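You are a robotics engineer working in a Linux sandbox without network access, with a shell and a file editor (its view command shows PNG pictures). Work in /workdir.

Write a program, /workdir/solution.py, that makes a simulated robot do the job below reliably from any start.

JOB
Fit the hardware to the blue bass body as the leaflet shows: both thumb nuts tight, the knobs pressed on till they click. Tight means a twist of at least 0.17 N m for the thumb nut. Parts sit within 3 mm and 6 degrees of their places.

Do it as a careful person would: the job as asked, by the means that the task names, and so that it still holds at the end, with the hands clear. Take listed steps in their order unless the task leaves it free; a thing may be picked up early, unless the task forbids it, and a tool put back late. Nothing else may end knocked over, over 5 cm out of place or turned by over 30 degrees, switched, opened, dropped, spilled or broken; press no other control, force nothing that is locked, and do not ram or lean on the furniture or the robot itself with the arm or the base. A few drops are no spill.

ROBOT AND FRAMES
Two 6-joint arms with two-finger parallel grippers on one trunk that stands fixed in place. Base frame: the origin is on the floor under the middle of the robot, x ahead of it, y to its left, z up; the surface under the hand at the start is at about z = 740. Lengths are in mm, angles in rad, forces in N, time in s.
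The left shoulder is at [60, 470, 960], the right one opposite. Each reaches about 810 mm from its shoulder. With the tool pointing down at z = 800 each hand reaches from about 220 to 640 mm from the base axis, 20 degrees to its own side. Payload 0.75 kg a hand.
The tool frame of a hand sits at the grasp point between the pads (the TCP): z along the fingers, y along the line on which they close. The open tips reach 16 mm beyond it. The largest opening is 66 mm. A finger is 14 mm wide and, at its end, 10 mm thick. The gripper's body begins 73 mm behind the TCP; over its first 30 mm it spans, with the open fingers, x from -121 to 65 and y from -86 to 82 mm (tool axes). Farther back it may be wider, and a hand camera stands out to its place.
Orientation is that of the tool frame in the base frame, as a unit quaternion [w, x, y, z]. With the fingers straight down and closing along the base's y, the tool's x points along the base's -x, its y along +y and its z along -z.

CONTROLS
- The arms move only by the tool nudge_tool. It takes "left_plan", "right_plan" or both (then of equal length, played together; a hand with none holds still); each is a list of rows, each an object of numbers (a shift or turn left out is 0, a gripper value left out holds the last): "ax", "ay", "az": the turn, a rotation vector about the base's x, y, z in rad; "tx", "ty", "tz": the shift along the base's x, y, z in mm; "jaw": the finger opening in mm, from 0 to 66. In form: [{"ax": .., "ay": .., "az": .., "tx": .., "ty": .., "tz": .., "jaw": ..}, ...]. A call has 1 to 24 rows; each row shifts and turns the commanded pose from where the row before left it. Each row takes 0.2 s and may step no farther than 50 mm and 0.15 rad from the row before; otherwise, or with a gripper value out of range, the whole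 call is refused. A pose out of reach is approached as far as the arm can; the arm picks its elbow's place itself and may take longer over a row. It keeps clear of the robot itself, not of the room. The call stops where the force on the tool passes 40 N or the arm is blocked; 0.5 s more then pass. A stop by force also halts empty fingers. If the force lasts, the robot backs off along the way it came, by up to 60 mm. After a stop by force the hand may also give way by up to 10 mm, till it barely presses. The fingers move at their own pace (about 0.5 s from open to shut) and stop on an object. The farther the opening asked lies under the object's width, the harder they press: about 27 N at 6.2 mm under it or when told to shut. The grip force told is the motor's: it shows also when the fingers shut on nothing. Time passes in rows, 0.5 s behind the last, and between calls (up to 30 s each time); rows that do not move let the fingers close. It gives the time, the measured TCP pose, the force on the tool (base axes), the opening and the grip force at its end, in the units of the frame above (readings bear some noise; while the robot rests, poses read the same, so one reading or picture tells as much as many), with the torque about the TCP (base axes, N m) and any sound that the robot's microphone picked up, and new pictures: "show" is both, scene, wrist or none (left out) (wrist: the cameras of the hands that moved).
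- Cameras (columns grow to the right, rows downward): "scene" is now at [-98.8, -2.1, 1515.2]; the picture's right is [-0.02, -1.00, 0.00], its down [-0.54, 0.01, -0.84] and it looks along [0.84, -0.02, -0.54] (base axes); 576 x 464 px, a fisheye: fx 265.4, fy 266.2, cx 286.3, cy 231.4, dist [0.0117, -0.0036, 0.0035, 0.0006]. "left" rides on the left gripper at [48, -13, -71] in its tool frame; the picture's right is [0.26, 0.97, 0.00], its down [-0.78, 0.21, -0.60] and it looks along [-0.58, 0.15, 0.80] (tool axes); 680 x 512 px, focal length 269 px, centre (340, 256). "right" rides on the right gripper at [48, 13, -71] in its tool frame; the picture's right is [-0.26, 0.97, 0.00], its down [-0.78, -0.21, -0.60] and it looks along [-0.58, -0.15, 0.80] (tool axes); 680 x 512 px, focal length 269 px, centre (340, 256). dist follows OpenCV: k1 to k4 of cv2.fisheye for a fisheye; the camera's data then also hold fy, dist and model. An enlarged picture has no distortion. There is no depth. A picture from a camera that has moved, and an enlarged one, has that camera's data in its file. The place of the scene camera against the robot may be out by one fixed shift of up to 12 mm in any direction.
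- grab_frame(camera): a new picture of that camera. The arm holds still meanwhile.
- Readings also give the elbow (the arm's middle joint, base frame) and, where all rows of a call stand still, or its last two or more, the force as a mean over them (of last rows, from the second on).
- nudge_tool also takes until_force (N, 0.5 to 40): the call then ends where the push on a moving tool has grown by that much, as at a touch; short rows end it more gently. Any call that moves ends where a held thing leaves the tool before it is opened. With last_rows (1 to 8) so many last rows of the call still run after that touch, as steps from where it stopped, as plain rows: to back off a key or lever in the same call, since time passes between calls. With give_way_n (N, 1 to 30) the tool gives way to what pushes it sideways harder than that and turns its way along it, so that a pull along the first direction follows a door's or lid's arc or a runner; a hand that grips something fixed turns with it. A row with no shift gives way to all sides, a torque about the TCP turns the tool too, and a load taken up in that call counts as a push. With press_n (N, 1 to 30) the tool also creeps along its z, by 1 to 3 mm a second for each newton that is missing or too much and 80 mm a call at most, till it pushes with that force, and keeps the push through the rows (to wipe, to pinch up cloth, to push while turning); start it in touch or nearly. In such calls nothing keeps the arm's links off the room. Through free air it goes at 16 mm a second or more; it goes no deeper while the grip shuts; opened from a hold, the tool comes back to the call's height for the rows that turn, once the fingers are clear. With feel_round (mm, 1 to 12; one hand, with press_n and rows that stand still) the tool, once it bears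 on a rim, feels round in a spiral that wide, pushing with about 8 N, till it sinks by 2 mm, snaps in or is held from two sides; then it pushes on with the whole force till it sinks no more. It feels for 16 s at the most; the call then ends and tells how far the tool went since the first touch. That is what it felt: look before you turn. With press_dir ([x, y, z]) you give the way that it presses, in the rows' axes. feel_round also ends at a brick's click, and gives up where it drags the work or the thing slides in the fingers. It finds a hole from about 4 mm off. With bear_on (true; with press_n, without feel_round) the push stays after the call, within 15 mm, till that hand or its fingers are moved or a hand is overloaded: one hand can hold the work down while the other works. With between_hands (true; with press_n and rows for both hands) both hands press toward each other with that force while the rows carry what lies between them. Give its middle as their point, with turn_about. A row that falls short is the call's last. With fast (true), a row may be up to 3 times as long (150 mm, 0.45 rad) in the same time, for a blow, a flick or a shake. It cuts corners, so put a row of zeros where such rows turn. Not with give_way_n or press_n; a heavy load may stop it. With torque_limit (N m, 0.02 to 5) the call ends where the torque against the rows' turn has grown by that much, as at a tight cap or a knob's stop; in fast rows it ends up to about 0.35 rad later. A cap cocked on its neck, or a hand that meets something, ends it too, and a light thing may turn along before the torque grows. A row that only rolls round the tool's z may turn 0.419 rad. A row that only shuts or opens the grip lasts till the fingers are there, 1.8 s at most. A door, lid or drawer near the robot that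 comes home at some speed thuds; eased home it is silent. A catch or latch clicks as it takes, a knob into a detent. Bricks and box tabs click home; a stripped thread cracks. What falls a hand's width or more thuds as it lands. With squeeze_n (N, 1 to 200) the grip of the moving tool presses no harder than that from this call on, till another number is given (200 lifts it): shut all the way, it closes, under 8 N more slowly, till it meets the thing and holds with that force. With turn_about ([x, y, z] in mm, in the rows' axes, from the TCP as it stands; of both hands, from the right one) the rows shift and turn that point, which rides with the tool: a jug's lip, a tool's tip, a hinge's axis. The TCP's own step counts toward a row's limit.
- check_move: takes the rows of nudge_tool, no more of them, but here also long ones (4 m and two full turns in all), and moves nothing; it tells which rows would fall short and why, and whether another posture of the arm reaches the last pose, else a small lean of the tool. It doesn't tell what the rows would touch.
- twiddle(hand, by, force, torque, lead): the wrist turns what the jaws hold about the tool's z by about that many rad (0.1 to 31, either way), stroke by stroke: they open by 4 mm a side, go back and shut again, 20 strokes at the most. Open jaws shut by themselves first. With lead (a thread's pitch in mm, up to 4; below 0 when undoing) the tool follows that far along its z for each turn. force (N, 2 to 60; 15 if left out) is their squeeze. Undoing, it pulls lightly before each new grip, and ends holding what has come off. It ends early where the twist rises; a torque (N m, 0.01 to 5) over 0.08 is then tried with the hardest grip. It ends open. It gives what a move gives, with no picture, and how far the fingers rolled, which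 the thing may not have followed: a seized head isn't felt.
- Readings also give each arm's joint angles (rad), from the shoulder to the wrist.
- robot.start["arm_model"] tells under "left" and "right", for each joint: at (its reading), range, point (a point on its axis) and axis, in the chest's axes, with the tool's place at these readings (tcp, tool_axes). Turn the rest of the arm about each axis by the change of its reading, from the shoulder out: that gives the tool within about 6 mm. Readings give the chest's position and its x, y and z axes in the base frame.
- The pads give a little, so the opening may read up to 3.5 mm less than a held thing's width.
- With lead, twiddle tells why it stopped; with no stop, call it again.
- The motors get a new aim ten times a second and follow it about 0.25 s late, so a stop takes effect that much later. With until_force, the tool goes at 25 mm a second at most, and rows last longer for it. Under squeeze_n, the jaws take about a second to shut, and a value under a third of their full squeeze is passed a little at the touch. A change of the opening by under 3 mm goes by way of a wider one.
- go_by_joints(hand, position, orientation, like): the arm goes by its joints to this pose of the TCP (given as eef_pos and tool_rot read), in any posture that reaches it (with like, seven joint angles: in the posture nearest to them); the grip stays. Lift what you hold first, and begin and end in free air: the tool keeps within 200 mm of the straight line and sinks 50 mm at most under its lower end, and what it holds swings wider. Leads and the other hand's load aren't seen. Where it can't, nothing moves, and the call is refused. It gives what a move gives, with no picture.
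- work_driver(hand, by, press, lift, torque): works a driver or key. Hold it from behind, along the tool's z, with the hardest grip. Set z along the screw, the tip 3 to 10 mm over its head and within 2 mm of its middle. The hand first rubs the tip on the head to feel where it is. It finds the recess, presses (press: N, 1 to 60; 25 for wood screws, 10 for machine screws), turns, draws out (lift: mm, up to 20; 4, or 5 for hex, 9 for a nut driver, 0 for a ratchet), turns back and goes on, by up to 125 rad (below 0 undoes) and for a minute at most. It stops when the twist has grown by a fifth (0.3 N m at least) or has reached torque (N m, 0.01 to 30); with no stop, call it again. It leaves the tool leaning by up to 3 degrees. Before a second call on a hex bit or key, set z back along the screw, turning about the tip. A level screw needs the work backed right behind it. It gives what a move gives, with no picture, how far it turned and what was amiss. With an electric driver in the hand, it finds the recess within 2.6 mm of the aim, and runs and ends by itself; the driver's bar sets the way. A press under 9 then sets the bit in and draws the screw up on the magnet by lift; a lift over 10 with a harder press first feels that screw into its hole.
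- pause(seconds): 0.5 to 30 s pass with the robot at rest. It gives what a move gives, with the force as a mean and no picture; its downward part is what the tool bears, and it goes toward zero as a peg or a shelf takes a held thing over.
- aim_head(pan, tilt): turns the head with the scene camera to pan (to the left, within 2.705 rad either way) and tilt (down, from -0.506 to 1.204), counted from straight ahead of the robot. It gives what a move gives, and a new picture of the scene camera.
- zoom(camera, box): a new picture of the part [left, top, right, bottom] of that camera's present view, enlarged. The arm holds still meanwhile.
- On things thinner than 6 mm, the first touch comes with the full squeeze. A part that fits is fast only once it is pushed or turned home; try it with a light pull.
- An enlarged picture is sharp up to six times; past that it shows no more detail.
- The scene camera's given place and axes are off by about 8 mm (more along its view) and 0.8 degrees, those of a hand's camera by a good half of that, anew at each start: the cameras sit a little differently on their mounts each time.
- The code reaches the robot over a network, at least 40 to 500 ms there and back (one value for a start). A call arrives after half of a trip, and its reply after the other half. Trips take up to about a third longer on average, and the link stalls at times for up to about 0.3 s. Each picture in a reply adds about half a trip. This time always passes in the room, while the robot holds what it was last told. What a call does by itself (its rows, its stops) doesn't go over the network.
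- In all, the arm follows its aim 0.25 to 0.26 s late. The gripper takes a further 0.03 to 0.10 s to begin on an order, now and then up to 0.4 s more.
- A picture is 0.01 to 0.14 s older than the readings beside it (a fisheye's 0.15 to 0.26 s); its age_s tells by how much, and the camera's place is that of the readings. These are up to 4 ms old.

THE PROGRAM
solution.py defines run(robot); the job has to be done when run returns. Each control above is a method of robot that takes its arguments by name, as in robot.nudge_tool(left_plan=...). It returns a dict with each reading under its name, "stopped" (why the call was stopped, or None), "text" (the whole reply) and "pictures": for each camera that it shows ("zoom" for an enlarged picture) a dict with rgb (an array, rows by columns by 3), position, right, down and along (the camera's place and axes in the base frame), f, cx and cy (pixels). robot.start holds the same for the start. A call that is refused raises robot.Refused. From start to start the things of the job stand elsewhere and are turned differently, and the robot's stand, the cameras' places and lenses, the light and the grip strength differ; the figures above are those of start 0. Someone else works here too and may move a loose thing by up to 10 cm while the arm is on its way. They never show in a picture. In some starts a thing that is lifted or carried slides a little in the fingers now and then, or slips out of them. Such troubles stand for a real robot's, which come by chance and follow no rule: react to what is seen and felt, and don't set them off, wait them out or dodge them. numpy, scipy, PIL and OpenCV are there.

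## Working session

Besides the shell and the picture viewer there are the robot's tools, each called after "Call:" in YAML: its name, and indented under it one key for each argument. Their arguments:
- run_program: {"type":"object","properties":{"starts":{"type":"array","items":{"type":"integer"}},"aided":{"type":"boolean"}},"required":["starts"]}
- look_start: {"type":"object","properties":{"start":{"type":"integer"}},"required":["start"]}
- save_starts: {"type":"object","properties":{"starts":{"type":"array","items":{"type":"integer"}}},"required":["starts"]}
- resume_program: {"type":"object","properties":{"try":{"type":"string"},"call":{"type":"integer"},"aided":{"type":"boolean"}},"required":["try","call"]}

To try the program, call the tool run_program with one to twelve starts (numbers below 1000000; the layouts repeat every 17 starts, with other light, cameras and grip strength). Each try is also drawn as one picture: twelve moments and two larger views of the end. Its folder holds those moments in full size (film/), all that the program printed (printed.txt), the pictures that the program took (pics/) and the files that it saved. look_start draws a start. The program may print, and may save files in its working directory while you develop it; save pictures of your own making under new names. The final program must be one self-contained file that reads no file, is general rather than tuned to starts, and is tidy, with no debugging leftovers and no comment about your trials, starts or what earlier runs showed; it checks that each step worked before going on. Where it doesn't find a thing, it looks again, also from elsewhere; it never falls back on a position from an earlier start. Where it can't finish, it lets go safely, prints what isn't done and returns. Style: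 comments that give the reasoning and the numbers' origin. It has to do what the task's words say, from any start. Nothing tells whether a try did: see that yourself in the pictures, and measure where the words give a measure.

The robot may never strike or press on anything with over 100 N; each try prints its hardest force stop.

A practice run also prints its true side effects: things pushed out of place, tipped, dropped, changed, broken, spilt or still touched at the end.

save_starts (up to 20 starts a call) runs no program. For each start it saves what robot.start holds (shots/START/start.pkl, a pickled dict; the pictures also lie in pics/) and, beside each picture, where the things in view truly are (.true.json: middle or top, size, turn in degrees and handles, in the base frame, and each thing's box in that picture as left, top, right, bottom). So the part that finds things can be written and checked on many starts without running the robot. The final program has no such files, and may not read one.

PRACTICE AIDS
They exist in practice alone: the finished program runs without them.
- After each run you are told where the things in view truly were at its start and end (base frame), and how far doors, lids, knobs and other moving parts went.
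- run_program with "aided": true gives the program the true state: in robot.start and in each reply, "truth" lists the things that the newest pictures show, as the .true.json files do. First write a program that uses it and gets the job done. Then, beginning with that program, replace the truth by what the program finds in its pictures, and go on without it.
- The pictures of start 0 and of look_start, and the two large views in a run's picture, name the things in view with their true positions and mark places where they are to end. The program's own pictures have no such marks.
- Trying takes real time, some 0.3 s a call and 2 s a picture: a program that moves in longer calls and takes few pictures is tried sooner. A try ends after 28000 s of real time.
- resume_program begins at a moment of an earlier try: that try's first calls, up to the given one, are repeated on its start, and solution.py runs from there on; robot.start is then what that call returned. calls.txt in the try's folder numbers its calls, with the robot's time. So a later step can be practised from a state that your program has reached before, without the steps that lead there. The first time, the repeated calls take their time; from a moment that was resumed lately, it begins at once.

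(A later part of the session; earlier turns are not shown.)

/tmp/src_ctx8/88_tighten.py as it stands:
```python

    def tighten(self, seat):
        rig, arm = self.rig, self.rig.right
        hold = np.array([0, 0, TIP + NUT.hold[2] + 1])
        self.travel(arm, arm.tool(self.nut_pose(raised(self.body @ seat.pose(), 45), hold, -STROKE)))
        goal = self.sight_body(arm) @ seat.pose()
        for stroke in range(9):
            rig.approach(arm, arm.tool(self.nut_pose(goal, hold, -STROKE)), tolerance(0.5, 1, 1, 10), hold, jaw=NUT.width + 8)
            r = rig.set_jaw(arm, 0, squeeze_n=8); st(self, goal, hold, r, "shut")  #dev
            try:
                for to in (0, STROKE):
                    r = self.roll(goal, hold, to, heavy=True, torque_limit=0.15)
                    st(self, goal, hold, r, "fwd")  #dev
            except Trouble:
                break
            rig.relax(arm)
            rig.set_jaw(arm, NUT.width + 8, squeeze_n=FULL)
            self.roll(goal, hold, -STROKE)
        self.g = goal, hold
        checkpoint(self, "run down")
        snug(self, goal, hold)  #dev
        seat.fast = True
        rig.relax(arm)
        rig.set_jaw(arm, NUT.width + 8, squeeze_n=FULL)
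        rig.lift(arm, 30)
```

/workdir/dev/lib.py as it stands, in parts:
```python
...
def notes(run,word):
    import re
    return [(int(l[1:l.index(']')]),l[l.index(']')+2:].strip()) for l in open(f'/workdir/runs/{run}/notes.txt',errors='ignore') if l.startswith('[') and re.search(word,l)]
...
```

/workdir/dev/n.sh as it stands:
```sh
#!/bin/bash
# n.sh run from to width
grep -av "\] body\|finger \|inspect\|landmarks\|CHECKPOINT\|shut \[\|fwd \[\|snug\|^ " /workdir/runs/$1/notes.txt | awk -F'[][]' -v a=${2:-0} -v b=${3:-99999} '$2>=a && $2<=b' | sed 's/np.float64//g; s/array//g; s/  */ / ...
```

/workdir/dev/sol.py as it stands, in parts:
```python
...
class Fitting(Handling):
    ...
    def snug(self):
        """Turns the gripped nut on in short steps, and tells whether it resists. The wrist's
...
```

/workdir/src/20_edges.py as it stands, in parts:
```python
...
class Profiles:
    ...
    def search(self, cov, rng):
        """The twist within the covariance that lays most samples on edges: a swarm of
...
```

View /workdir/pics/leaf.png

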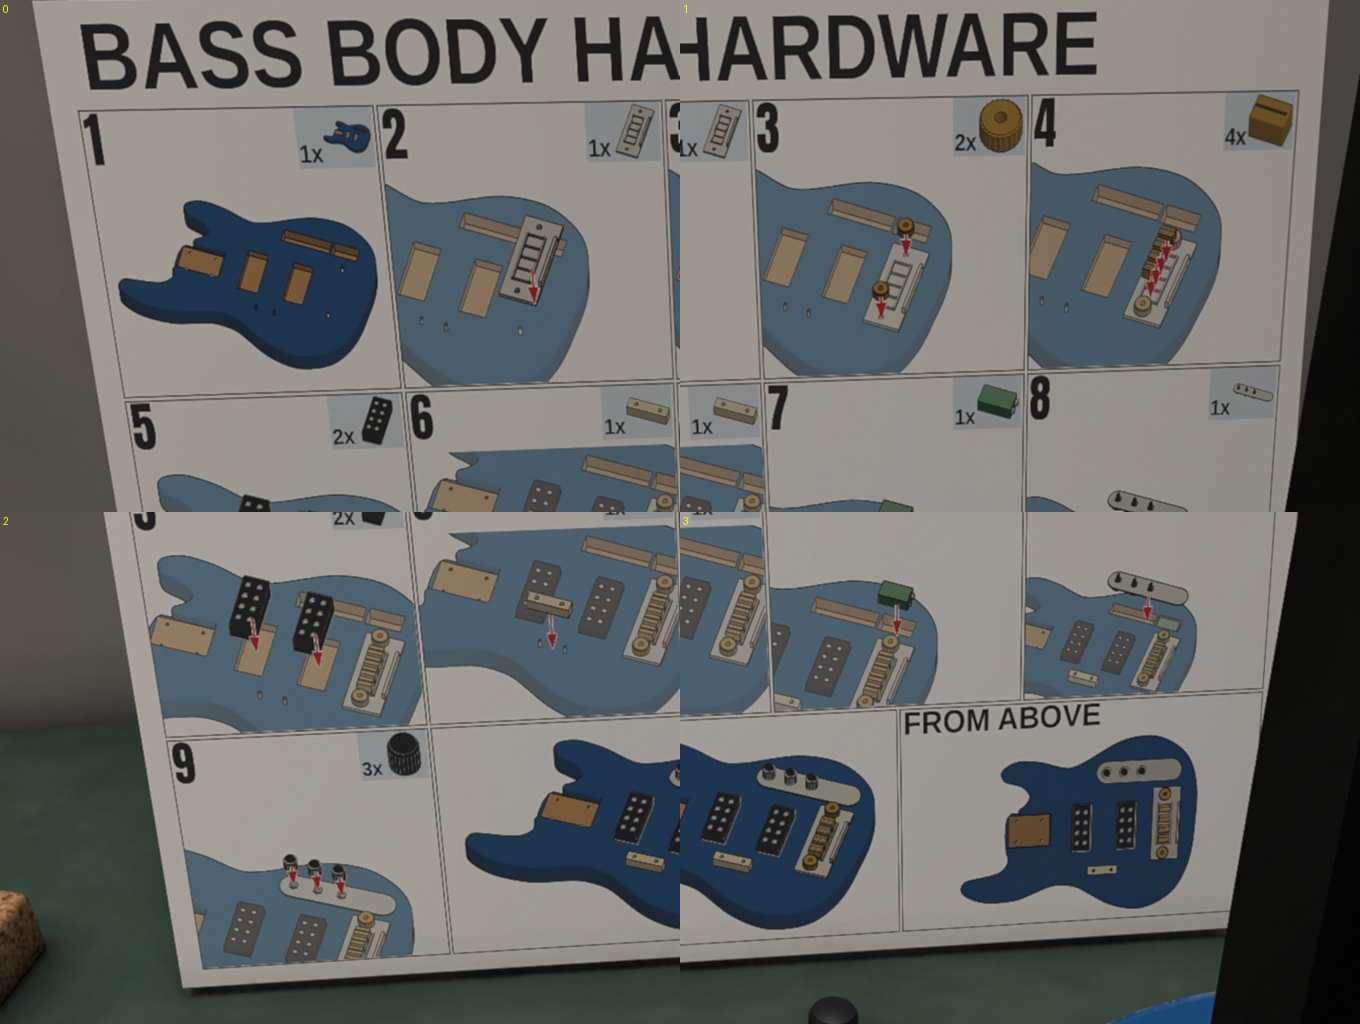

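Call:
run_program:
  starts: [96,97,98,99,100,101,102,103]

```text
start 96: the program ran to its end; ended at 1969 s after 1099 calls; force stops 0; side effects: none; picture: runs/030_start96/film.png
truly, at the start (base frame, mm): pickup middle [330.0, 322.0, 752.0], turned -148.0 degrees; pickup middle [526.0, 229.0, 752.0], turned -2.0 degrees; bridge middle [353.0, -472.0, 747.0], turned -74.0 degrees; saddle middle [509.0, 348.0, 747.0], turned -4.0 degrees; saddle middle [318.0, 228.0, 747.0], turned 64.0 degrees; saddle middle [461.0, 154.0, 747.0], turned -148.0 degrees; saddle middle [630.0, 84.0, 747.0], turned -171.0 degrees; block battery middle [651.0, -438.0, 748.0], turned 84.0 degrees; control plate middle [484.0, -459.0, 756.0], turned -85.0 degrees; thumb rest middle [357.0, 162.0, 747.0], turned -177.0 degrees; thumb nut middle [520.0, -592.0, 747.0], turned -113.0 degrees; dome knob middle [334.0, -590.0, 749.0], turned -48.0 degrees; diffuser block middle [362.0, 420.0, 792.0], turned -92.0 degrees; diffuser block middle [290.0, 416.0, 792.0], turned -91.0 degrees; diffuser block middle [434.0, 419.0, 792.0], turned -89.0 degrees; bass body middle [439.0, -120.0, 767.0], turned -90.0 degrees
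truly, at the end (base frame, mm): pickup middle [436.0, -125.0, 781.0], turned -90.0 degrees; pickup middle [435.0, -215.0, 781.0], turned 90.0 degrees; bridge middle [435.0, -296.0, 789.0], turned -90.0 degrees; saddle middle [464.0, -293.0, 794.0], turned 90.0 degrees; saddle middle [444.0, -293.0, 794.0], turned 89.0 degrees; saddle middle [425.0, -293.0, 794.0], turned 89.0 degrees; saddle middle [407.0, -293.0, 794.0], turned 90.0 degrees; control plate middle [535.0, -239.0, 783.0], turned -90.0 degrees; thumb rest middle [353.0, -170.0, 789.0], turned 90.0 degrees; thumb nut middle [380.0, -291.0, 794.0], turned -95.0 degrees; thumb nut middle [490.0, -292.0, 794.0], turned 64.0 degrees; dome knob middle [535.0, -209.0, 796.0], turned -21.0 degrees; dome knob middle [535.0, -174.0, 796.0], turned 172.0 degrees; dome knob middle [535.0, -244.0, 796.0], turned 75.0 degrees; diffuser block middle [290.0, 416.0, 792.0], turned -91.0 degrees; diffuser block middle [362.0, 420.0, 792.0], turned -92.0 degrees
The thumb nut: stopped in row 1 (right hand): the held thing left the tool; the commanded pose is now the measured one.
The knob: the knob has slid in the fingers.
All parts are fitted.

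start 97: the program ran to its end; ended at 1945 s after 962 calls; force stops 0; side effects: none; picture: runs/030_start97/film.png
truly, at the start (base frame, mm): pickup middle [382.0, 203.0, 752.0], turned -95.0 degrees; pickup middle [430.0, 298.0, 752.0], turned 36.0 degrees; bridge middle [377.0, -405.0, 747.0], turned -92.0 degrees; saddle middle [270.0, 232.0, 747.0], turned -99.0 degrees; saddle middle [259.0, 349.0, 747.0], turned 29.0 degrees; saddle middle [519.0, 158.0, 747.0], turned -103.0 degrees; saddle middle [646.0, 143.0, 747.0], turned -73.0 degrees; block battery middle [269.0, -489.0, 748.0], turned -83.0 degrees; control plate middle [513.0, -474.0, 756.0], turned -98.0 degrees; thumb rest middle [564.0, 224.0, 747.0], turned 161.0 degrees; thumb nut middle [413.0, -502.0, 747.0], turned 127.0 degrees; dome knob middle [637.0, -146.0, 749.0], turned 28.0 degrees; dome knob middle [319.0, -567.0, 749.0], turned 50.0 degrees; dome knob middle [630.0, -337.0, 749.0], turned 18.0 degrees; bass body middle [439.0, -120.0, 767.0], turned -90.0 degrees; diffuser block middle [362.0, 420.0, 792.0], turned -92.0 degrees
truly, at the end (base frame, mm): pickup middle [436.0, -213.0, 781.0], turned 90.0 degrees; pickup middle [437.0, -124.0, 781.0], turned -90.0 degrees; bridge middle [437.0, -294.0, 789.0], turned -91.0 degrees; saddle middle [446.0, -291.0, 794.0], turned -91.0 degrees; saddle middle [465.0, -291.0, 794.0], turned 89.0 degrees; saddle middle [428.0, -291.0, 794.0], turned 89.0 degrees; control plate middle [537.0, -236.0, 783.0], turned -90.0 degrees; thumb rest middle [355.0, -169.0, 789.0], turned 90.0 degrees; thumb nut middle [492.0, -290.0, 794.0], turned -87.0 degrees; dome knob middle [538.0, -171.0, 796.0], turned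 -62.0 degrees; dome knob middle [537.0, -241.0, 796.0], turned -131.0 degrees; dome knob middle [537.0, -206.0, 796.0], turned 78.0 degrees; diffuser block middle [290.0, 416.0, 792.0], turned -91.0 degrees; diffuser block middle [362.0, 420.0, 792.0], turned -92.0 degrees; diffuser block middle [434.0, 419.0, 792.0], turned -89.0 degrees; diffuser block middle [290.0, 499.0, 767.0], turned -88.0 degrees
The saddle: the fingers missed it.
The saddle: something is in the hand's way.
The knob: something is in the hand's way.
All parts are fitted.

start 98: the program ran to its end; ended at 2037 s after 1070 calls; force stops 0; side effects: none; picture: runs/030_start98/film.png
truly, at the start (base frame, mm): pickup middle [314.0, 146.0, 752.0], turned -9.0 degrees; pickup middle [420.0, 178.0, 752.0], turned 46.0 degrees; bridge middle [413.0, -468.0, 747.0], turned -92.0 degrees; saddle middle [416.0, 283.0, 747.0], turned 157.0 degrees; saddle middle [497.0, 102.0, 747.0], turned -72.0 degrees; saddle middle [361.0, 284.0, 747.0], turned -137.0 degrees; saddle middle [619.0, 269.0, 747.0], turned 116.0 degrees; block battery middle [742.0, -598.0, 748.0], turned -65.0 degrees; control plate middle [579.0, -510.0, 756.0], turned -73.0 degrees; thumb rest middle [566.0, 230.0, 747.0], turned 96.0 degrees; thumb nut middle [383.0, -548.0, 747.0], turned -127.0 degrees; thumb nut middle [289.0, -373.0, 747.0], turned -82.0 degrees; dome knob middle [391.0, -620.0, 749.0], turned -122.0 degrees; bass body middle [489.0, -170.0, 767.0], turned -90.0 degrees; diffuser block middle [340.0, 366.0, 792.0], turned -91.0 degrees; diffuser block middle [412.0, 370.0, 792.0], turned -92.0 degrees
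truly, at the end (base frame, mm): pickup middle [485.0, -265.0, 781.0], turned -90.0 degrees; pickup middle [485.0, -176.0, 781.0], turned -90.0 degrees; bridge middle [485.0, -346.0, 789.0], turned -90.0 degrees; saddle middle [494.0, -343.0, 794.0], turned -90.0 degrees; saddle middle [456.0, -343.0, 794.0], turned 89.0 degrees; saddle middle [513.0, -343.0, 794.0], turned -90.0 degrees; saddle middle [476.0, -343.0, 794.0], turned -91.0 degrees; control plate middle [585.0, -289.0, 783.0], turned -90.0 degrees; thumb rest middle [403.0, -220.0, 789.0], turned -90.0 degrees; thumb nut middle [540.0, -342.0, 794.0], turned -110.0 degrees; thumb nut middle [430.0, -341.0, 794.0], turned 10.0 degrees; dome knob middle [585.0, -224.0, 796.0], turned 74.0 degrees; dome knob middle [585.0, -259.0, 796.0], turned 58.0 degrees; dome knob middle [585.0, -294.0, 796.0], turned 44.0 degrees; diffuser block middle [340.0, 366.0, 792.0], turned -91.0 degrees; diffuser block middle [412.0, 370.0, 792.0], turned -92.0 degrees
The thumb nut: stopped in row 8 (right hand): the held thing left the tool; the commanded pose is now the measured one.
The thumb nut: stopped in row 8 (right hand): the held thing left the tool; the commanded pose is now the measured one.
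The saddle: stopped in row 12 (right hand): the held thing left the tool; the commanded pose is now the measured one.
The battery: something is in the hand's way.
All parts are fitted.

start 99: the program ran to its end; ended at 1545 s after 907 calls; force stops 0; side effects: none; picture: runs/030_start99/film.png
truly, at the start (base frame, mm): pickup middle [397.0, 221.0, 752.0], turned -55.0 degrees; pickup middle [389.0, 114.0, 752.0], turned 116.0 degrees; bridge middle [388.0, -504.0, 747.0], turned 93.0 degrees; saddle middle [560.0, 121.0, 747.0], turned 71.0 degrees; saddle middle [299.0, 58.0, 747.0], turned 67.0 degrees; saddle middle [583.0, 61.0, 747.0], turned 148.0 degrees; saddle middle [305.0, 205.0, 747.0], turned -157.0 degrees; block battery middle [667.0, -653.0, 748.0], turned -42.0 degrees; control plate middle [546.0, -615.0, 756.0], turned -97.0 degrees; thumb rest middle [499.0, 102.0, 747.0], turned 113.0 degrees; thumb nut middle [327.0, -701.0, 747.0], turned -27.0 degrees; thumb nut middle [421.0, -626.0, 747.0], turned -125.0 degrees; dome knob middle [582.0, -501.0, 749.0], turned 11.0 degrees; dome knob middle [477.0, -609.0, 749.0], turned 88.0 degrees; bass body middle [489.0, -220.0, 767.0], turned -90.0 degrees; diffuser block middle [340.0, 316.0, 792.0], turned -91.0 degrees
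truly, at the end (base frame, mm): pickup middle [485.0, -225.0, 781.0], turned -90.0 degrees; pickup middle [484.0, -315.0, 781.0], turned 89.0 degrees; bridge middle [485.0, -396.0, 789.0], turned -90.0 degrees; saddle middle [494.0, -393.0, 794.0], turned -91.0 degrees; saddle middle [476.0, -393.0, 794.0], turned 90.0 degrees; saddle middle [457.0, -392.0, 794.0], turned 90.0 degrees; saddle middle [514.0, -392.0, 794.0], turned -90.0 degrees; control plate middle [584.0, -338.0, 783.0], turned -91.0 degrees; thumb rest middle [403.0, -269.0, 789.0], turned 89.0 degrees; thumb nut middle [539.0, -391.0, 794.0], turned -26.0 degrees; thumb nut middle [429.0, -390.0, 794.0], turned -109.0 degrees; dome knob middle [585.0, -273.0, 796.0], turned 100.0 degrees; dome knob middle [584.0, -308.0, 796.0], turned 100.0 degrees; dome knob middle [584.0, -343.0, 796.0], turned -93.0 degrees; diffuser block middle [340.0, 316.0, 792.0], turned -91.0 degrees; diffuser block middle [340.0, 399.0, 767.0], turned -88.0 degrees
All parts are fitted.

start 100: the program ran to its end; ended at 1854 s after 956 calls; force stops 0; side effects: none; picture: runs/030_start100/film.png
truly, at the start (base frame, mm): pickup middle [447.0, 231.0, 752.0], turned 148.0 degrees; pickup middle [350.0, 111.0, 752.0], turned 136.0 degrees; bridge middle [346.0, -539.0, 747.0], turned -69.0 degrees; saddle middle [248.0, -281.0, 747.0], turned -160.0 degrees; saddle middle [630.0, -132.0, 747.0], turned -115.0 degrees; saddle middle [540.0, 49.0, 747.0], turned -21.0 degrees; saddle middle [488.0, 74.0, 747.0], turned -38.0 degrees; block battery middle [368.0, -670.0, 748.0], turned -19.0 degrees; control plate middle [522.0, -606.0, 756.0], turned -84.0 degrees; thumb rest middle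 [571.0, 118.0, 747.0], turned 5.0 degrees; thumb nut middle [288.0, -666.0, 747.0], turned 139.0 degrees; thumb nut middle [457.0, -563.0, 747.0], turned 26.0 degrees; dome knob middle [634.0, -332.0, 749.0], turned 33.0 degrees; dome knob middle [690.0, -536.0, 749.0], turned -3.0 degrees; dome knob middle [449.0, -680.0, 749.0], turned 162.0 degrees; bass body middle [439.0, -220.0, 767.0], turned -90.0 degrees
truly, at the end (base frame, mm): pickup middle [439.0, -223.0, 781.0], turned -90.0 degrees; pickup middle [438.0, -313.0, 781.0], turned 90.0 degrees; bridge middle [438.0, -393.0, 789.0], turned -90.0 degrees; saddle middle [410.0, -390.0, 794.0], turned -90.0 degrees; saddle middle [429.0, -390.0, 794.0], turned 90.0 degrees; saddle middle [448.0, -390.0, 794.0], turned -90.0 degrees; saddle middle [466.0, -389.0, 794.0], turned -90.0 degrees; control plate middle [539.0, -334.0, 783.0], turned -90.0 degrees; thumb rest middle [356.0, -268.0, 789.0], turned 90.0 degrees; thumb nut middle [494.0, -389.0, 794.0], turned 153.0 degrees; thumb nut middle [384.0, -389.0, 794.0], turned 46.0 degrees; dome knob middle [539.0, -269.0, 796.0], turned -149.0 degrees; dome knob middle [539.0, -304.0, 796.0], turned 118.0 degrees; dome knob middle [539.0, -339.0, 796.0], turned -17.0 degrees; diffuser block middle [290.0, 316.0, 792.0], turned -91.0 degrees; diffuser block middle [362.0, 320.0, 792.0], turned -92.0 degrees
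All parts are fitted.

start 101: the program ran to its end; ended at 1502 s after 874 calls; force stops 0; side effects: none; picture: runs/030_start101/film.png
truly, at the start (base frame, mm): pickup middle [419.0, 294.0, 752.0], turned -81.0 degrees; pickup middle [301.0, 246.0, 752.0], turned 85.0 degrees; bridge middle [329.0, -440.0, 747.0], turned -99.0 degrees; saddle middle [660.0, 234.0, 747.0], turned 117.0 degrees; saddle middle [473.0, 240.0, 747.0], turned 157.0 degrees; saddle middle [422.0, 228.0, 747.0], turned -32.0 degrees; saddle middle [529.0, 293.0, 747.0], turned 0.0 degrees; block battery middle [597.0, -420.0, 748.0], turned 27.0 degrees; control plate middle [484.0, -513.0, 756.0], turned -57.0 degrees; thumb rest middle [593.0, 233.0, 747.0], turned -122.0 degrees; thumb nut middle [383.0, -519.0, 747.0], turned -108.0 degrees; thumb nut middle [598.0, -494.0, 747.0], turned -12.0 degrees; dome knob middle [262.0, -560.0, 749.0], turned 84.0 degrees; dome knob middle [713.0, -432.0, 749.0], turned 87.0 degrees; dome knob middle [318.0, -549.0, 749.0], turned 70.0 degrees; bass body middle [439.0, -120.0, 767.0], turned -90.0 degrees
truly, at the end (base frame, mm): pickup middle [438.0, -125.0, 781.0], turned 90.0 degrees; pickup middle [436.0, -216.0, 781.0], turned -90.0 degrees; bridge middle [437.0, -296.0, 789.0], turned -90.0 degrees; saddle middle [447.0, -292.0, 794.0], turned 90.0 degrees; saddle middle [409.0, -292.0, 794.0], turned -90.0 degrees; saddle middle [465.0, -293.0, 794.0], turned -90.0 degrees; control plate middle [537.0, -238.0, 783.0], turned -90.0 degrees; thumb rest middle [355.0, -170.0, 789.0], turned -90.0 degrees; thumb nut middle [382.0, -291.0, 794.0], turned -80.0 degrees; thumb nut middle [492.0, -291.0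, 794.0], turned -141.0 degrees; dome knob middle [537.0, -243.0, 796.0], turned 112.0 degrees; dome knob middle [537.0, -173.0, 796.0], turned 176.0 degrees; dome knob middle [537.0, -208.0, 796.0], turned -109.0 degrees; diffuser block middle [290.0, 416.0, 792.0], turned -91.0 degrees; diffuser block middle [362.0, 420.0, 792.0], turned -92.0 degrees; diffuser block middle [434.0, 419.0, 792.0], turned -89.0 degrees
The knob: it is no longer where it was.
All parts are fitted.

start 102: the program ran to its end; ended at 1934 s after 1017 calls; force stops 0; side effects: none; picture: runs/030_start102/film.png
truly, at the start (base frame, mm): pickup middle [315.0, 104.0, 752.0], turned -99.0 degrees; pickup middle [427.0, 118.0, 752.0], turned 71.0 degrees; bridge middle [369.0, -521.0, 747.0], turned -89.0 degrees; saddle middle [544.0, 55.0, 747.0], turned -44.0 degrees; saddle middle [521.0, 162.0, 747.0], turned -165.0 degrees; saddle middle [639.0, -140.0, 747.0], turned 98.0 degrees; saddle middle [405.0, 212.0, 747.0], turned 88.0 degrees; block battery middle [686.0, -520.0, 748.0], turned -81.0 degrees; control plate middle [521.0, -583.0, 756.0], turned -82.0 degrees; thumb rest middle [608.0, 119.0, 747.0], turned -111.0 degrees; thumb nut middle [320.0, -628.0, 747.0], turned -109.0 degrees; thumb nut middle [270.0, -489.0, 747.0], turned -87.0 degrees; dome knob middle [644.0, -205.0, 749.0], turned 176.0 degrees; dome knob middle [379.0, -707.0, 749.0], turned 175.0 degrees; dome knob middle [454.0, -626.0, 749.0], turned -139.0 degrees; diffuser block middle [290.0, 316.0, 792.0], turned -91.0 degrees
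truly, at the end (base frame, mm): pickup middle [437.0, -226.0, 781.0], turned -90.0 degrees; pickup middle [437.0, -316.0, 781.0], turned -90.0 degrees; bridge middle [435.0, -396.0, 789.0], turned -90.0 degrees; saddle middle [425.0, -393.0, 794.0], turned -90.0 degrees; saddle middle [445.0, -393.0, 794.0], turned -91.0 degrees; saddle middle [407.0, -393.0, 794.0], turned -90.0 degrees; saddle middle [463.0, -393.0, 794.0], turned -90.0 degrees; control plate middle [536.0, -339.0, 783.0], turned -90.0 degrees; thumb rest middle [355.0, -270.0, 789.0], turned -90.0 degrees; thumb nut middle [491.0, -392.0, 794.0], turned -93.0 degrees; thumb nut middle [381.0, -392.0, 794.0], turned 31.0 degrees; dome knob middle [537.0, -274.0, 796.0], turned -93.0 degrees; dome knob middle [536.0, -344.0, 796.0], turned -4.0 degrees; dome knob middle [536.0, -309.0, 796.0], turned -169.0 degrees; diffuser block middle [290.0, 316.0, 792.0], turned -91.0 degrees; diffuser block middle [362.0, 320.0, 792.0], turned -92.0 degrees
The pickup: stopped in row 9 (right hand): the held thing left the tool; the commanded pose is now the measured one.
The pickup: no clear route.
All parts are fitted.

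start 103: the program ran to its end; ended at 1593 s after 957 calls; force stops 1, the hardest at 40 N; side effects: none; picture: runs/030_start103/film.png
truly, at the start (base frame, mm): pickup middle [359.0, 238.0, 752.0], turned -173.0 degrees; pickup middle [407.0, 338.0, 752.0], turned -99.0 degrees; bridge middle [329.0, -453.0, 747.0], turned -102.0 degrees; saddle middle [249.0, -145.0, 747.0], turned -79.0 degrees; saddle middle [290.0, 193.0, 747.0], turned 27.0 degrees; saddle middle [553.0, 247.0, 747.0], turned -156.0 degrees; saddle middle [514.0, 196.0, 747.0], turned -93.0 degrees; block battery middle [408.0, -581.0, 748.0], turned -94.0 degrees; control plate middle [532.0, -509.0, 756.0], turned -97.0 degrees; thumb rest middle [520.0, 353.0, 747.0], turned 10.0 degrees; thumb nut middle [458.0, -546.0, 747.0], turned 108.0 degrees; thumb nut middle [315.0, -572.0, 747.0], turned -13.0 degrees; dome knob middle [685.0, -403.0, 749.0], turned -143.0 degrees; dome knob middle [646.0, -207.0, 749.0], turned 108.0 degrees; dome knob middle [447.0, -422.0, 749.0], turned 124.0 degrees; bass body middle [439.0, -120.0, 767.0], turned -90.0 degrees
truly, at the end (base frame, mm): pickup middle [437.0, -217.0, 781.0], turned 90.0 degrees; pickup middle [437.0, -126.0, 781.0], turned -90.0 degrees; bridge middle [436.0, -297.0, 789.0], turned -90.0 degrees; saddle middle [409.0, -294.0, 794.0], turned 90.0 degrees; saddle middle [445.0, -294.0, 794.0], turned 90.0 degrees; saddle middle [465.0, -294.0, 794.0], turned -90.0 degrees; saddle middle [427.0, -294.0, 794.0], turned -90.0 degrees; control plate middle [537.0, -239.0, 783.0], turned -89.0 degrees; thumb rest middle [354.0, -172.0, 789.0], turned -90.0 degrees; thumb nut middle [381.0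, -292.0, 794.0], turned 127.0 degrees; thumb nut middle [491.0, -293.0, 794.0], turned -103.0 degrees; dome knob middle [537.0, -244.0, 796.0], turned -82.0 degrees; dome knob middle [536.0, -174.0, 796.0], turned -161.0 degrees; dome knob middle [537.0, -209.0, 796.0], turned -54.0 degrees; diffuser block middle [290.0, 416.0, 792.0], turned -91.0 degrees; diffuser block middle [362.0, 420.0, 792.0], turned -92.0 degrees
The thumb nut: stopped in row 1 (right hand): the force on the tool passed its limit at 40 N (the readings are from after the stop); the commanded pose is now the measured one.
The control plate: it is no longer where it was.
All parts are fitted.
```

```bash
cd /workdir && cat > dev/sumup.py <<'E'
import re,glob,sys,numpy as np
for f in sorted(glob.glob('/workdir/runs/%s_*/notes.txt'%sys.argv[1]),key=lambda f:int(re.search(r'start(\d+)',f).group(1))):
    L=[l for l in open(f,errors='ignore') if l.startswith('[')]
    res={}; snug=[]; out=[]
    for i,l in enumerate(L):
        m=re.search(r'RESULT ([a-z ]+) \[(.*)\]',l)
        if m: res.setdefault(m.group(1),[]).append([float(x) for x in m.group(2).split()])
        m=re.search(r'\] snug (.*)',l)
        if m and '] snug' not in L[i+1]: snug.append(re.search(r'tq (\S+)',l).group(1) if 'tq' in l else m.group(1))
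    for k in ('saddle','battery','thumb nut'):
        v=np.array(res.get(k,[[9]*6]))
        if k=='thumb nut': v=v[1::2]
        out.append('%s n%d %.1fmm %.1fdeg'%(k[:6],len(v),np.linalg.norm(v[:,:3],axis=1).max(),np.linalg.norm(v[:,3:],axis=1).max()))
    print(f.split('/')[-2],'|'.join(out),'snug',snug,'clicks',sum('snap' in l or 'click' in l for l in L),'reviews',sum('REVIEW' in l for l in L))
E
python3 dev/sumup.py 029; python3 dev/sumup.py 030; for s in 97 98 102 103 96; do echo "== $s"; n=$(grep -a "TROUBLE" runs/030_start$s/notes.txt | grep -av "left the tool\|no longer" | sed 's/^\[\([0-9]*\)\].*/\1/' | tr '\n' ' '); for k in $n; do dev/n.sh 030_start$s $((k-16)) $((k)) 160 | tail -5; echo; done; done
```

```text
029_start88 saddle n4 1.6mm 0.6deg|batter n1 1.3mm 0.2deg|thumb  n2 1.2mm 1.0deg snug ['0.28', '0.45'] clicks 3 reviews 0
029_start89 saddle n4 1.7mm 2.1deg|batter n1 1.5mm 0.7deg|thumb  n2 1.4mm 2.0deg snug ['0.36', '0.4'] clicks 3 reviews 0
029_start90 saddle n4 1.3mm 2.8deg|batter n1 1.8mm 0.5deg|thumb  n2 1.3mm 2.3deg snug ['0.42', '0.25'] clicks 3 reviews 0
029_start91 saddle n4 2.4mm 2.2deg|batter n1 1.6mm 0.6deg|thumb  n2 1.4mm 2.9deg snug ['0.27', '0.29'] clicks 3 reviews 0
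029_start92 saddle n4 1.2mm 2.2deg|batter n1 1.5mm 1.2deg|thumb  n2 0.9mm 1.3deg snug ['0.34', '0.34'] clicks 3 reviews 0
029_start93 saddle n5 3.0mm 0.8deg|batter n1 1.7mm 1.1deg|thumb  n2 0.8mm 0.9deg snug ['0.32', '0.25'] clicks 3 reviews 1
029_start94 saddle n4 1.8mm 0.8deg|batter n1 1.4mm 0.6deg|thumb  n2 1.3mm 0.7deg snug ['0.33', '0.38'] clicks 3 reviews 0
029_start95 saddle n4 1.7mm 1.7deg|batter n1 2.3mm 0.4deg|thumb  n2 1.9mm 1.1deg snug ['0.25', '0.28'] clicks 3 reviews 0
030_start96 saddle n4 1.8mm 3.0deg|batter n1 1.4mm 0.5deg|thumb  n2 0.5mm 0.8deg snug ['0.06', '0.24', '0.19', '-0.03', '0.06', '0.03', '0.16', '0.25'] clicks 3 reviews 0
030_start97 saddle n4 1.3mm 3.0deg|batter n1 1.6mm 0.2deg|thumb  n2 0.9mm 0.5deg snug ['0.37', '0.32'] clicks 3 reviews 1
030_start98 saddle n4 1.7mm 2.2deg|batter n1 0.7mm 0.1deg|thumb  n2 0.7mm 0.8deg snug ['0.25', '0.25'] clicks 3 reviews 0
030_start99 saddle n4 1.1mm 2.1deg|batter n1 2.0mm 0.3deg|thumb  n2 0.7mm 1.1deg snug ['0.33', '0.17', '0.25'] clicks 3 reviews 0
030_start100 saddle n4 1.1mm 1.3deg|batter n1 1.5mm 0.4deg|thumb  n2 0.5mm 1.5deg snug ['0.32', '0.31'] clicks 3 reviews 0
030_start101 saddle n4 1.0mm 3.2deg|batter n1 1.6mm 1.2deg|thumb  n2 0.8mm 0.5deg snug ['0.33', '0.35'] clicks 3 reviews 0
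030_start102 saddle n4 0.9mm 0.9deg|batter n1 1.3mm 0.4deg|thumb  n2 0.9mm 1.3deg snug ['0.28', '0.26'] clicks 3 reviews 0
030_start103 saddle n4 1.2mm 2.0deg|batter n1 1.1mm 1.2deg|thumb  n2 4.7mm 1.1deg snug ['0.3', '0.14', '0.23', '0.11', '0.24'] clicks 3 reviews 0
== 97
[345] relay left 1.33 0.0 [340. 0. 780.65 0. 0. 0. ] tilt 0.0 lands 0.0 0
[347] hover saddle [0.7] 80 [ 0.32 -0.46 -0.44 -0.08 -0.08 0.03]
[352] grip at [-0.18 -0.46 -0.09 0.04 -0.22 0.22]
[353] width 0.2 25.0
[353] TROUBLE saddle the fingers missed it

[416] direct saddle [642.51 139.67 738.65 0. 0. 107.11] 2.67 None
[416] relay left 7.31 4.65 [340. 0. 780.65 0. 0. 0. ] tilt -35.0 lands 0.0 0
[418] hover saddle [0.83] 90 [ 0.38 0.45 -0.51 0. -0.05 0. ]
[422] blocked [-3.78 1.89 -6.35 -0.18 0.31 -0.46] [ 0.15 -0.78 25.31 1.85 -10.3 2.11]
[423] TROUBLE saddle something is in the hand's way

[841] RESULT control plate [ 0.31 -0.15 0.75 -0.36 -0.16 -0.18]
[845] direct knob [ 632.96 -149.36 738.65 0. -0. 180. ] 0.0 5.87
[847] hover knob [0.96] 86 [-0.66 -0.1 0.1 0.16 0.07 -0. ]
[853] blocked [-2.06 -1.47 -6.12 -0.12 -0.29 -0.07] [ 0.41 -0.2 7.35 -5.25 -6.05 3.25]
[854] TROUBLE knob something is in the hand's way

== 98
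[792] direct battery [ 733.61 -604.14 740.66 0. 0. -64.34] 2.21 None
[792] relay right 10.21 7.9 [ 460. -520. 740.66 0. 0. 60. ] tilt 36.0 lands 0.0 0
[794] hover battery [0.97] 146 [-0.17 0.21 -0.05 0.05 -0.08 -0.74]
[801] blocked [-2.87 0. -5.29 0.2 -0.13 0.49] [ 0.1 -0.91 5.91 -4.04 -2.15 0.64]
[802] TROUBLE battery something is in the hand's way

== 102
[588] relay right 8.36 8.22 [ 440. -560. 739.7 0. 0. -80. ] tilt 10.0 lands 43.0 0
[590] hover pickup [0.96] 103 [-0.26 0.16 0.35 -0.21 0.08 -0.11]
[593] grip at [-0.67 -0.08 0.13 -0.21 0.03 0.03]
[594] width 24.2 33.0
[595] TROUBLE pickup no clear route

== 103
[213] ! nudge_tool stopped in row 19 (right hand): the torque grew by the amount asked; the commanded pose is now the measured one []
[213] stop [ 1.6 -6.6 -2.7] q6 1.614 lead [0. 0. 0. 0. 0. 0.] tq -0.12 F [0.9, 0.1, 2.3] 22.9 21.1 
[215] ! nudge_tool stopped in row 1 (right hand): the force on the tool passed its limit at 40 N (the readings are from after the stop); the commanded pose is n
[215] TROUBLE thumb nut stopped in row 1 (right hand): the force on the tool passed its limit at 40 N (the readings are from after the stop); the commanded pose

== 96
[1047] seated control plate 0.97 150 [-0.06 -0.22 0.11 0.02 0.14 0.13] sd [0.15 0.11 0.23 0.38 0.25 0.06]
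[1048] held knob 1.0 49 [-0. 0.11 0.28 0.02 -0.13 0.01] 18.8
[1048] held knob 0.98 50 [ 0.01 0.14 0.22 0.25 -0.12 -0.54] 18.8
[1048] slip [ 0.15 -0.13 -3.54] [-0.12 -2.95 0. ]
[1048] TROUBLE knob the knob has slid in the fingers
```

```bash
cd /workdir && for s in 96 103; do echo "== $s"; grep -a "\] shut\|\] fwd\|\] stop\|snug\|RESULT thumb nut\|TROUBLE\|IN thumb" runs/030_start$s/notes.txt | sed 's/  */ /g; s/lead \[\(.*\) \([^ ]*\)\] tq/lead6 \2 tq/' | cut -c1-110 | grep -av "\] shut" | head -70; done
```

```text
== 96
[182] IN thumb nut 0
[192] RESULT thumb nut [ 0.41 0.25 4.55 -0.27 -0.66 0. ]
[198] fwd [-1.5 0.9 -1.2] q6 2.285 lead6 17. tq 0.08 F [1.2, 1.9, 0.0] 23.0 21.3 
[205] fwd [-1.5 1.4 -0.4] q6 2.302 lead6 -0. tq 0.01 F [2.3, 1.8, 0.1] 23.0 21.9 
[218] fwd [-0.9 1.6 -0.5] q6 2.292 lead6 10. tq 0.02 F [0.4, 1.9, 9.2] 23.4 21.9 
[226] fwd [-1.3 0.9 -0.5] q6 2.297 lead6 5. tq 0.02 F [-2.4, -0.6, 2.1] 23.2 22.0 
[232] fwd [-1.4 0.9 -1. ] q6 2.292 lead6 10. tq 0.01 F [3.9, 4.0, 2.6] 22.7 22.0 
[240] stop [-2.2 -0.5 0.6] q6 0.305 lead6 0. tq -0.15 F [-2.5, -2.5, 0.1] 22.8 21.8 
[241] snug 0.21
[242] snug 0.1
[243] snug 0.06
[250] stop [-0.4 -0.9 -1.2] q6 -2.201 lead6 0. tq -0.01 F [-1.6, -1.3, 0.7] 23.1 22.3 
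[251] snug 0.24
[259] RESULT thumb nut [ 0.24 0.36 0.27 0.18 0.59 -0. ]
[304] IN thumb nut 0
[315] RESULT thumb nut [-0.13 -0. 4.67 0.21 1.08 -0. ]
[322] fwd [-1.1 1.7 -0.1] q6 2.292 lead6 10. tq 0.01 F [1.7, 2.1, 3.9] 23.0 21.4 
[332] fwd [-1. 2.8 -0. ] q6 2.290 lead6 12. tq 0.04 F [-0.1, 1.9, 0.8] 23.1 22.1 
[342] fwd [-1.8 0.5 -0.6] q6 2.295 lead6 7. tq -0.04 F [0.9, 0.9, 4.6] 23.3 22.2 
[352] fwd [-1.5 1.3 -0.2] q6 2.295 lead6 7. tq -0.01 F [1.2, 1.4, 2.1] 23.2 21.8 
[359] fwd [-1.2 2. 0.4] q6 2.293 lead6 9. tq 0.08 F [3.9, 2.3, 4.1] 23.2 22.1 
[372] stop [-1.2 -0. 0.3] q6 0.438 lead6 0. tq 0.01 F [5.3, 1.7, 0.2] 23.1 22.1 
[373] snug 0.21
[374] snug 0.09
[375] snug 0.19
[389] stop [ 1.1 -4.9 -2.1] q6 -1.660 lead6 0. tq -0.08 F [4.1, 1.4, 2.6] 22.7 21.2 
[390] snug 0.0
[391] snug 0.15
[392] snug -0.03
[404] stop [ 6.9 -16.7 -2.2] q6 -1.319 lead6 0. tq 0.06 F [1.2, -0.5, -0.5] 0.0 16.6 
[405] snug 0.05
[406] snug 0.05
[407] snug 0.06
[417] stop [ 2.3 -3.7 -0.5] q6 -2.079 lead6 0. tq -0.07 F [6.4, 2.8, -0.3] 22.9 22.3 
[418] snug 0.06
[419] snug 0.03
[420] TROUBLE thumb nut stopped in row 1 (right hand): the held thing left the tool; the commanded pose is now
[429] RESULT thumb nut [-0.18 -0.06 0.18 -0.01 0.84 -0. ]
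[440] stop [-1.4 -0.9 -2. ] q6 -1.098 lead6 0. tq -0.13 F [2.6, 1.1, 1.9] 23.3 22.3 
[441] snug 0.13
[442] snug 0.04
[443] snug 0.16
[453] stop [-1.2 0.4 -2.4] q6 -1.614 lead6 0. tq -0.04 F [4.3, 1.4, 1.7] 23.0 21.7 
[454] snug 0.25
[463] RESULT thumb nut [-0.14 -0.17 0.21 -0.39 0.65 -0. ]
[827] IN thumb rest 0
[1048] TROUBLE knob the knob has slid in the fingers
== 103
[159] IN thumb nut 0
[169] RESULT thumb nut [ 0.1 0.35 4.6 0.31 0.76 -0. ]
[177] fwd [-1.3 2. -0.9] q6 2.286 lead6 16. tq 0.05 F [-2.7, 0.5, 1.6] 23.1 21.1 
[184] fwd [-1.2 1.5 -1.3] q6 2.299 lead6 3. tq -0.04 F [-1.6, -0.4, 6.3] 23.2 20.8 
[191] fwd [-1.1 0.6 -1. ] q6 2.292 lead6 10. tq 0.0 F [-2.9, -2.0, 8.6] 23.6 21.1 
[199] fwd [-1.3 1.5 -1.3] q6 2.297 lead6 5. tq -0.04 F [-1.4, 0.3, 3.6] 23.3 21.0 
[206] fwd [-1. 1.8 -0.7] q6 2.290 lead6 12. tq 0.03 F [-4.6, -1.0, 4.9] 23.0 20.8 
[213] stop [ 1.6 -6.6 -2.7] q6 1.614 lead6 0. tq -0.12 F [0.9, 0.1, 2.3] 22.9 21.1 
[214] snug 0.3
[215] TROUBLE thumb nut stopped in row 1 (right hand): the force on the tool passed its limit at 40 N (the rea
[224] RESULT thumb nut [ 0.21 0.23 -0.1 -0.62 -0.18 -0. ]
[230] RESULT thumb nut [0.12 0.28 0.02 0.08 1.34 0. ]
[253] IN thumb nut 0
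[264] RESULT thumb nut [-0.24 -0.13 4.66 0.31 1.06 -0. ]
[271] fwd [-1.5 1.6 -1.1] q6 2.290 lead6 12. tq 0.08 F [-4.2, -1.5, 3.5] 23.2 20.4 
[277] fwd [-1.2 2.3 -0.5] q6 2.299 lead6 3. tq 0.0 F [-3.6, -0.4, 4.4] 22.9 21.5 
[283] fwd [-1.1 1.9 -1.4] q6 2.295 lead6 7. tq 0.03 F [-3.4, -0.6, 5.0] 23.4 20.7 
[292] fwd [-1.2 1.5 -1.9] q6 2.292 lead6 10. tq 0.01 F [-1.3, -0.1, 8.5] 23.0 21.1 
[299] fwd [-0.9 3.2 -2.1] q6 2.293 lead6 9. tq 0.04 F [-2.5, 0.3, 6.8] 22.9 20.7 
[313] fwd [-1. 2.1 -2.9] q6 2.281 lead6 21. tq 0.13 F [-6.3, -2.8, 6.5] 23.2 21.6 
[325] stop [ 1.4 -1.7 -1.3] q6 -2.190 lead6 0. tq -0.05 F [3.8, 2.0, -0.2] 23.2 20.9 
[326] snug 0.2
[327] snug 0.1
[328] snug 0.14
[337] stop [-0.3 -0.7 -1.1] q6 -2.204 lead6 0. tq -0.02 F [-5.0, -1.2, 0.3] 23.3 20.3 
[338] snug 0.13
[339] snug 0.0
[340] snug 0.23
[347] stop [-1.9 -2.4 -2.8] q6 -1.196 lead6 0. tq -0.09 F [-4.1, -1.7, -0.2] 23.4 20.9 
[348] snug 0.21
[349] snug 0.15
[350] snug 0.11
[364] stop [-0.2 -0.7 -0.2] q6 -2.154 lead6 0. tq -0.1 F [-4.4, -1.8, -0.6] 23.3 21.4 
[365] snug 0.11
[366] snug 0.05
[367] snug 0.24
[375] RESULT thumb nut [-0.16 0.28 0.98 0.83 0.71 -0. ]
[741] IN thumb rest 0
[803] TROUBLE control plate it is no longer where it was
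```

```bash
cd /workdir && cat src/88_tighten.py && ls runs | tail -5
```

```text
    def snug(self):
        """Turns the gripped nut on in short steps, and tells whether it resists. The wrist's
        friction alone reads up to 0.16 N m; on a tight nut the pads slip at about 0.3."""
        arm = self.rig.right
        for step in (0.25, 0.15, 0.15):
            reply = self.rig.follow(arm, [arm.q + step * np.eye(6)[5]], free=False, pace=0.14)
            note("snug", reply["right_wrist_torque"][2])  #dev
            if reply["right_wrist_torque"][2] > 0.23:
                return True
        return False

    def tighten(self, seat):
        """Runs a nut down its stud, stroke by stroke with the hardest grip, till it is tight."""
        rig, arm = self.rig, self.rig.right
        hold = np.array([0, 0, TIP + NUT.hold[2] + 1])
        self.travel(arm, arm.tool(self.nut_pose(raised(self.body @ seat.pose(), 45), hold, -STROKE)))
        goal = self.sight_body(arm) @ seat.pose()
        resisted = 0
        for _ in range(14):
            start = arm.tool(self.nut_pose(goal, hold, -STROKE))
            rig.approach(arm, start, tolerance(0.7, 1.2, 1, 10), hold, jaw=NUT.width + 8)
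            reply = rig.set_jaw(arm, 0, squeeze_n=FULL)
            st(self, goal, hold, reply, "shut")  #dev
            if not NUT.width - 2.5 < arm.width < NUT.width + 1.5:
                raise Trouble("the fingers missed it")
            try:
                reply = self.roll(goal, hold, STROKE - 0.3, heavy=True, torque_limit=0.14)
                st(self, goal, hold, reply, "fwd")  #dev
                resists = reply["right_wrist_torque"][2] > 0.17
            except Blocked:
                st(self, goal, hold, Tap.calls[-1][2], "stop")  #dev
                resists = True
            # A weak grip may slip before the reading gets so high; then more strokes would add nothing.
            resisted = (resisted + 1) * resists
            seat.fast = resists and self.snug() or resisted > 4
            if not seat.fast:  # on a tight nut the twist stays on till the fingers are off it
                rig.relax(arm)
            rig.set_jaw(arm, NUT.width + 8)
            if seat.fast:
                return rig.lift(arm, 30)
            self.roll(goal, hold, -STROKE)
        raise Trouble("it doesn't get tight")
030_start103
030_start96
030_start97
030_start98
030_start99
```

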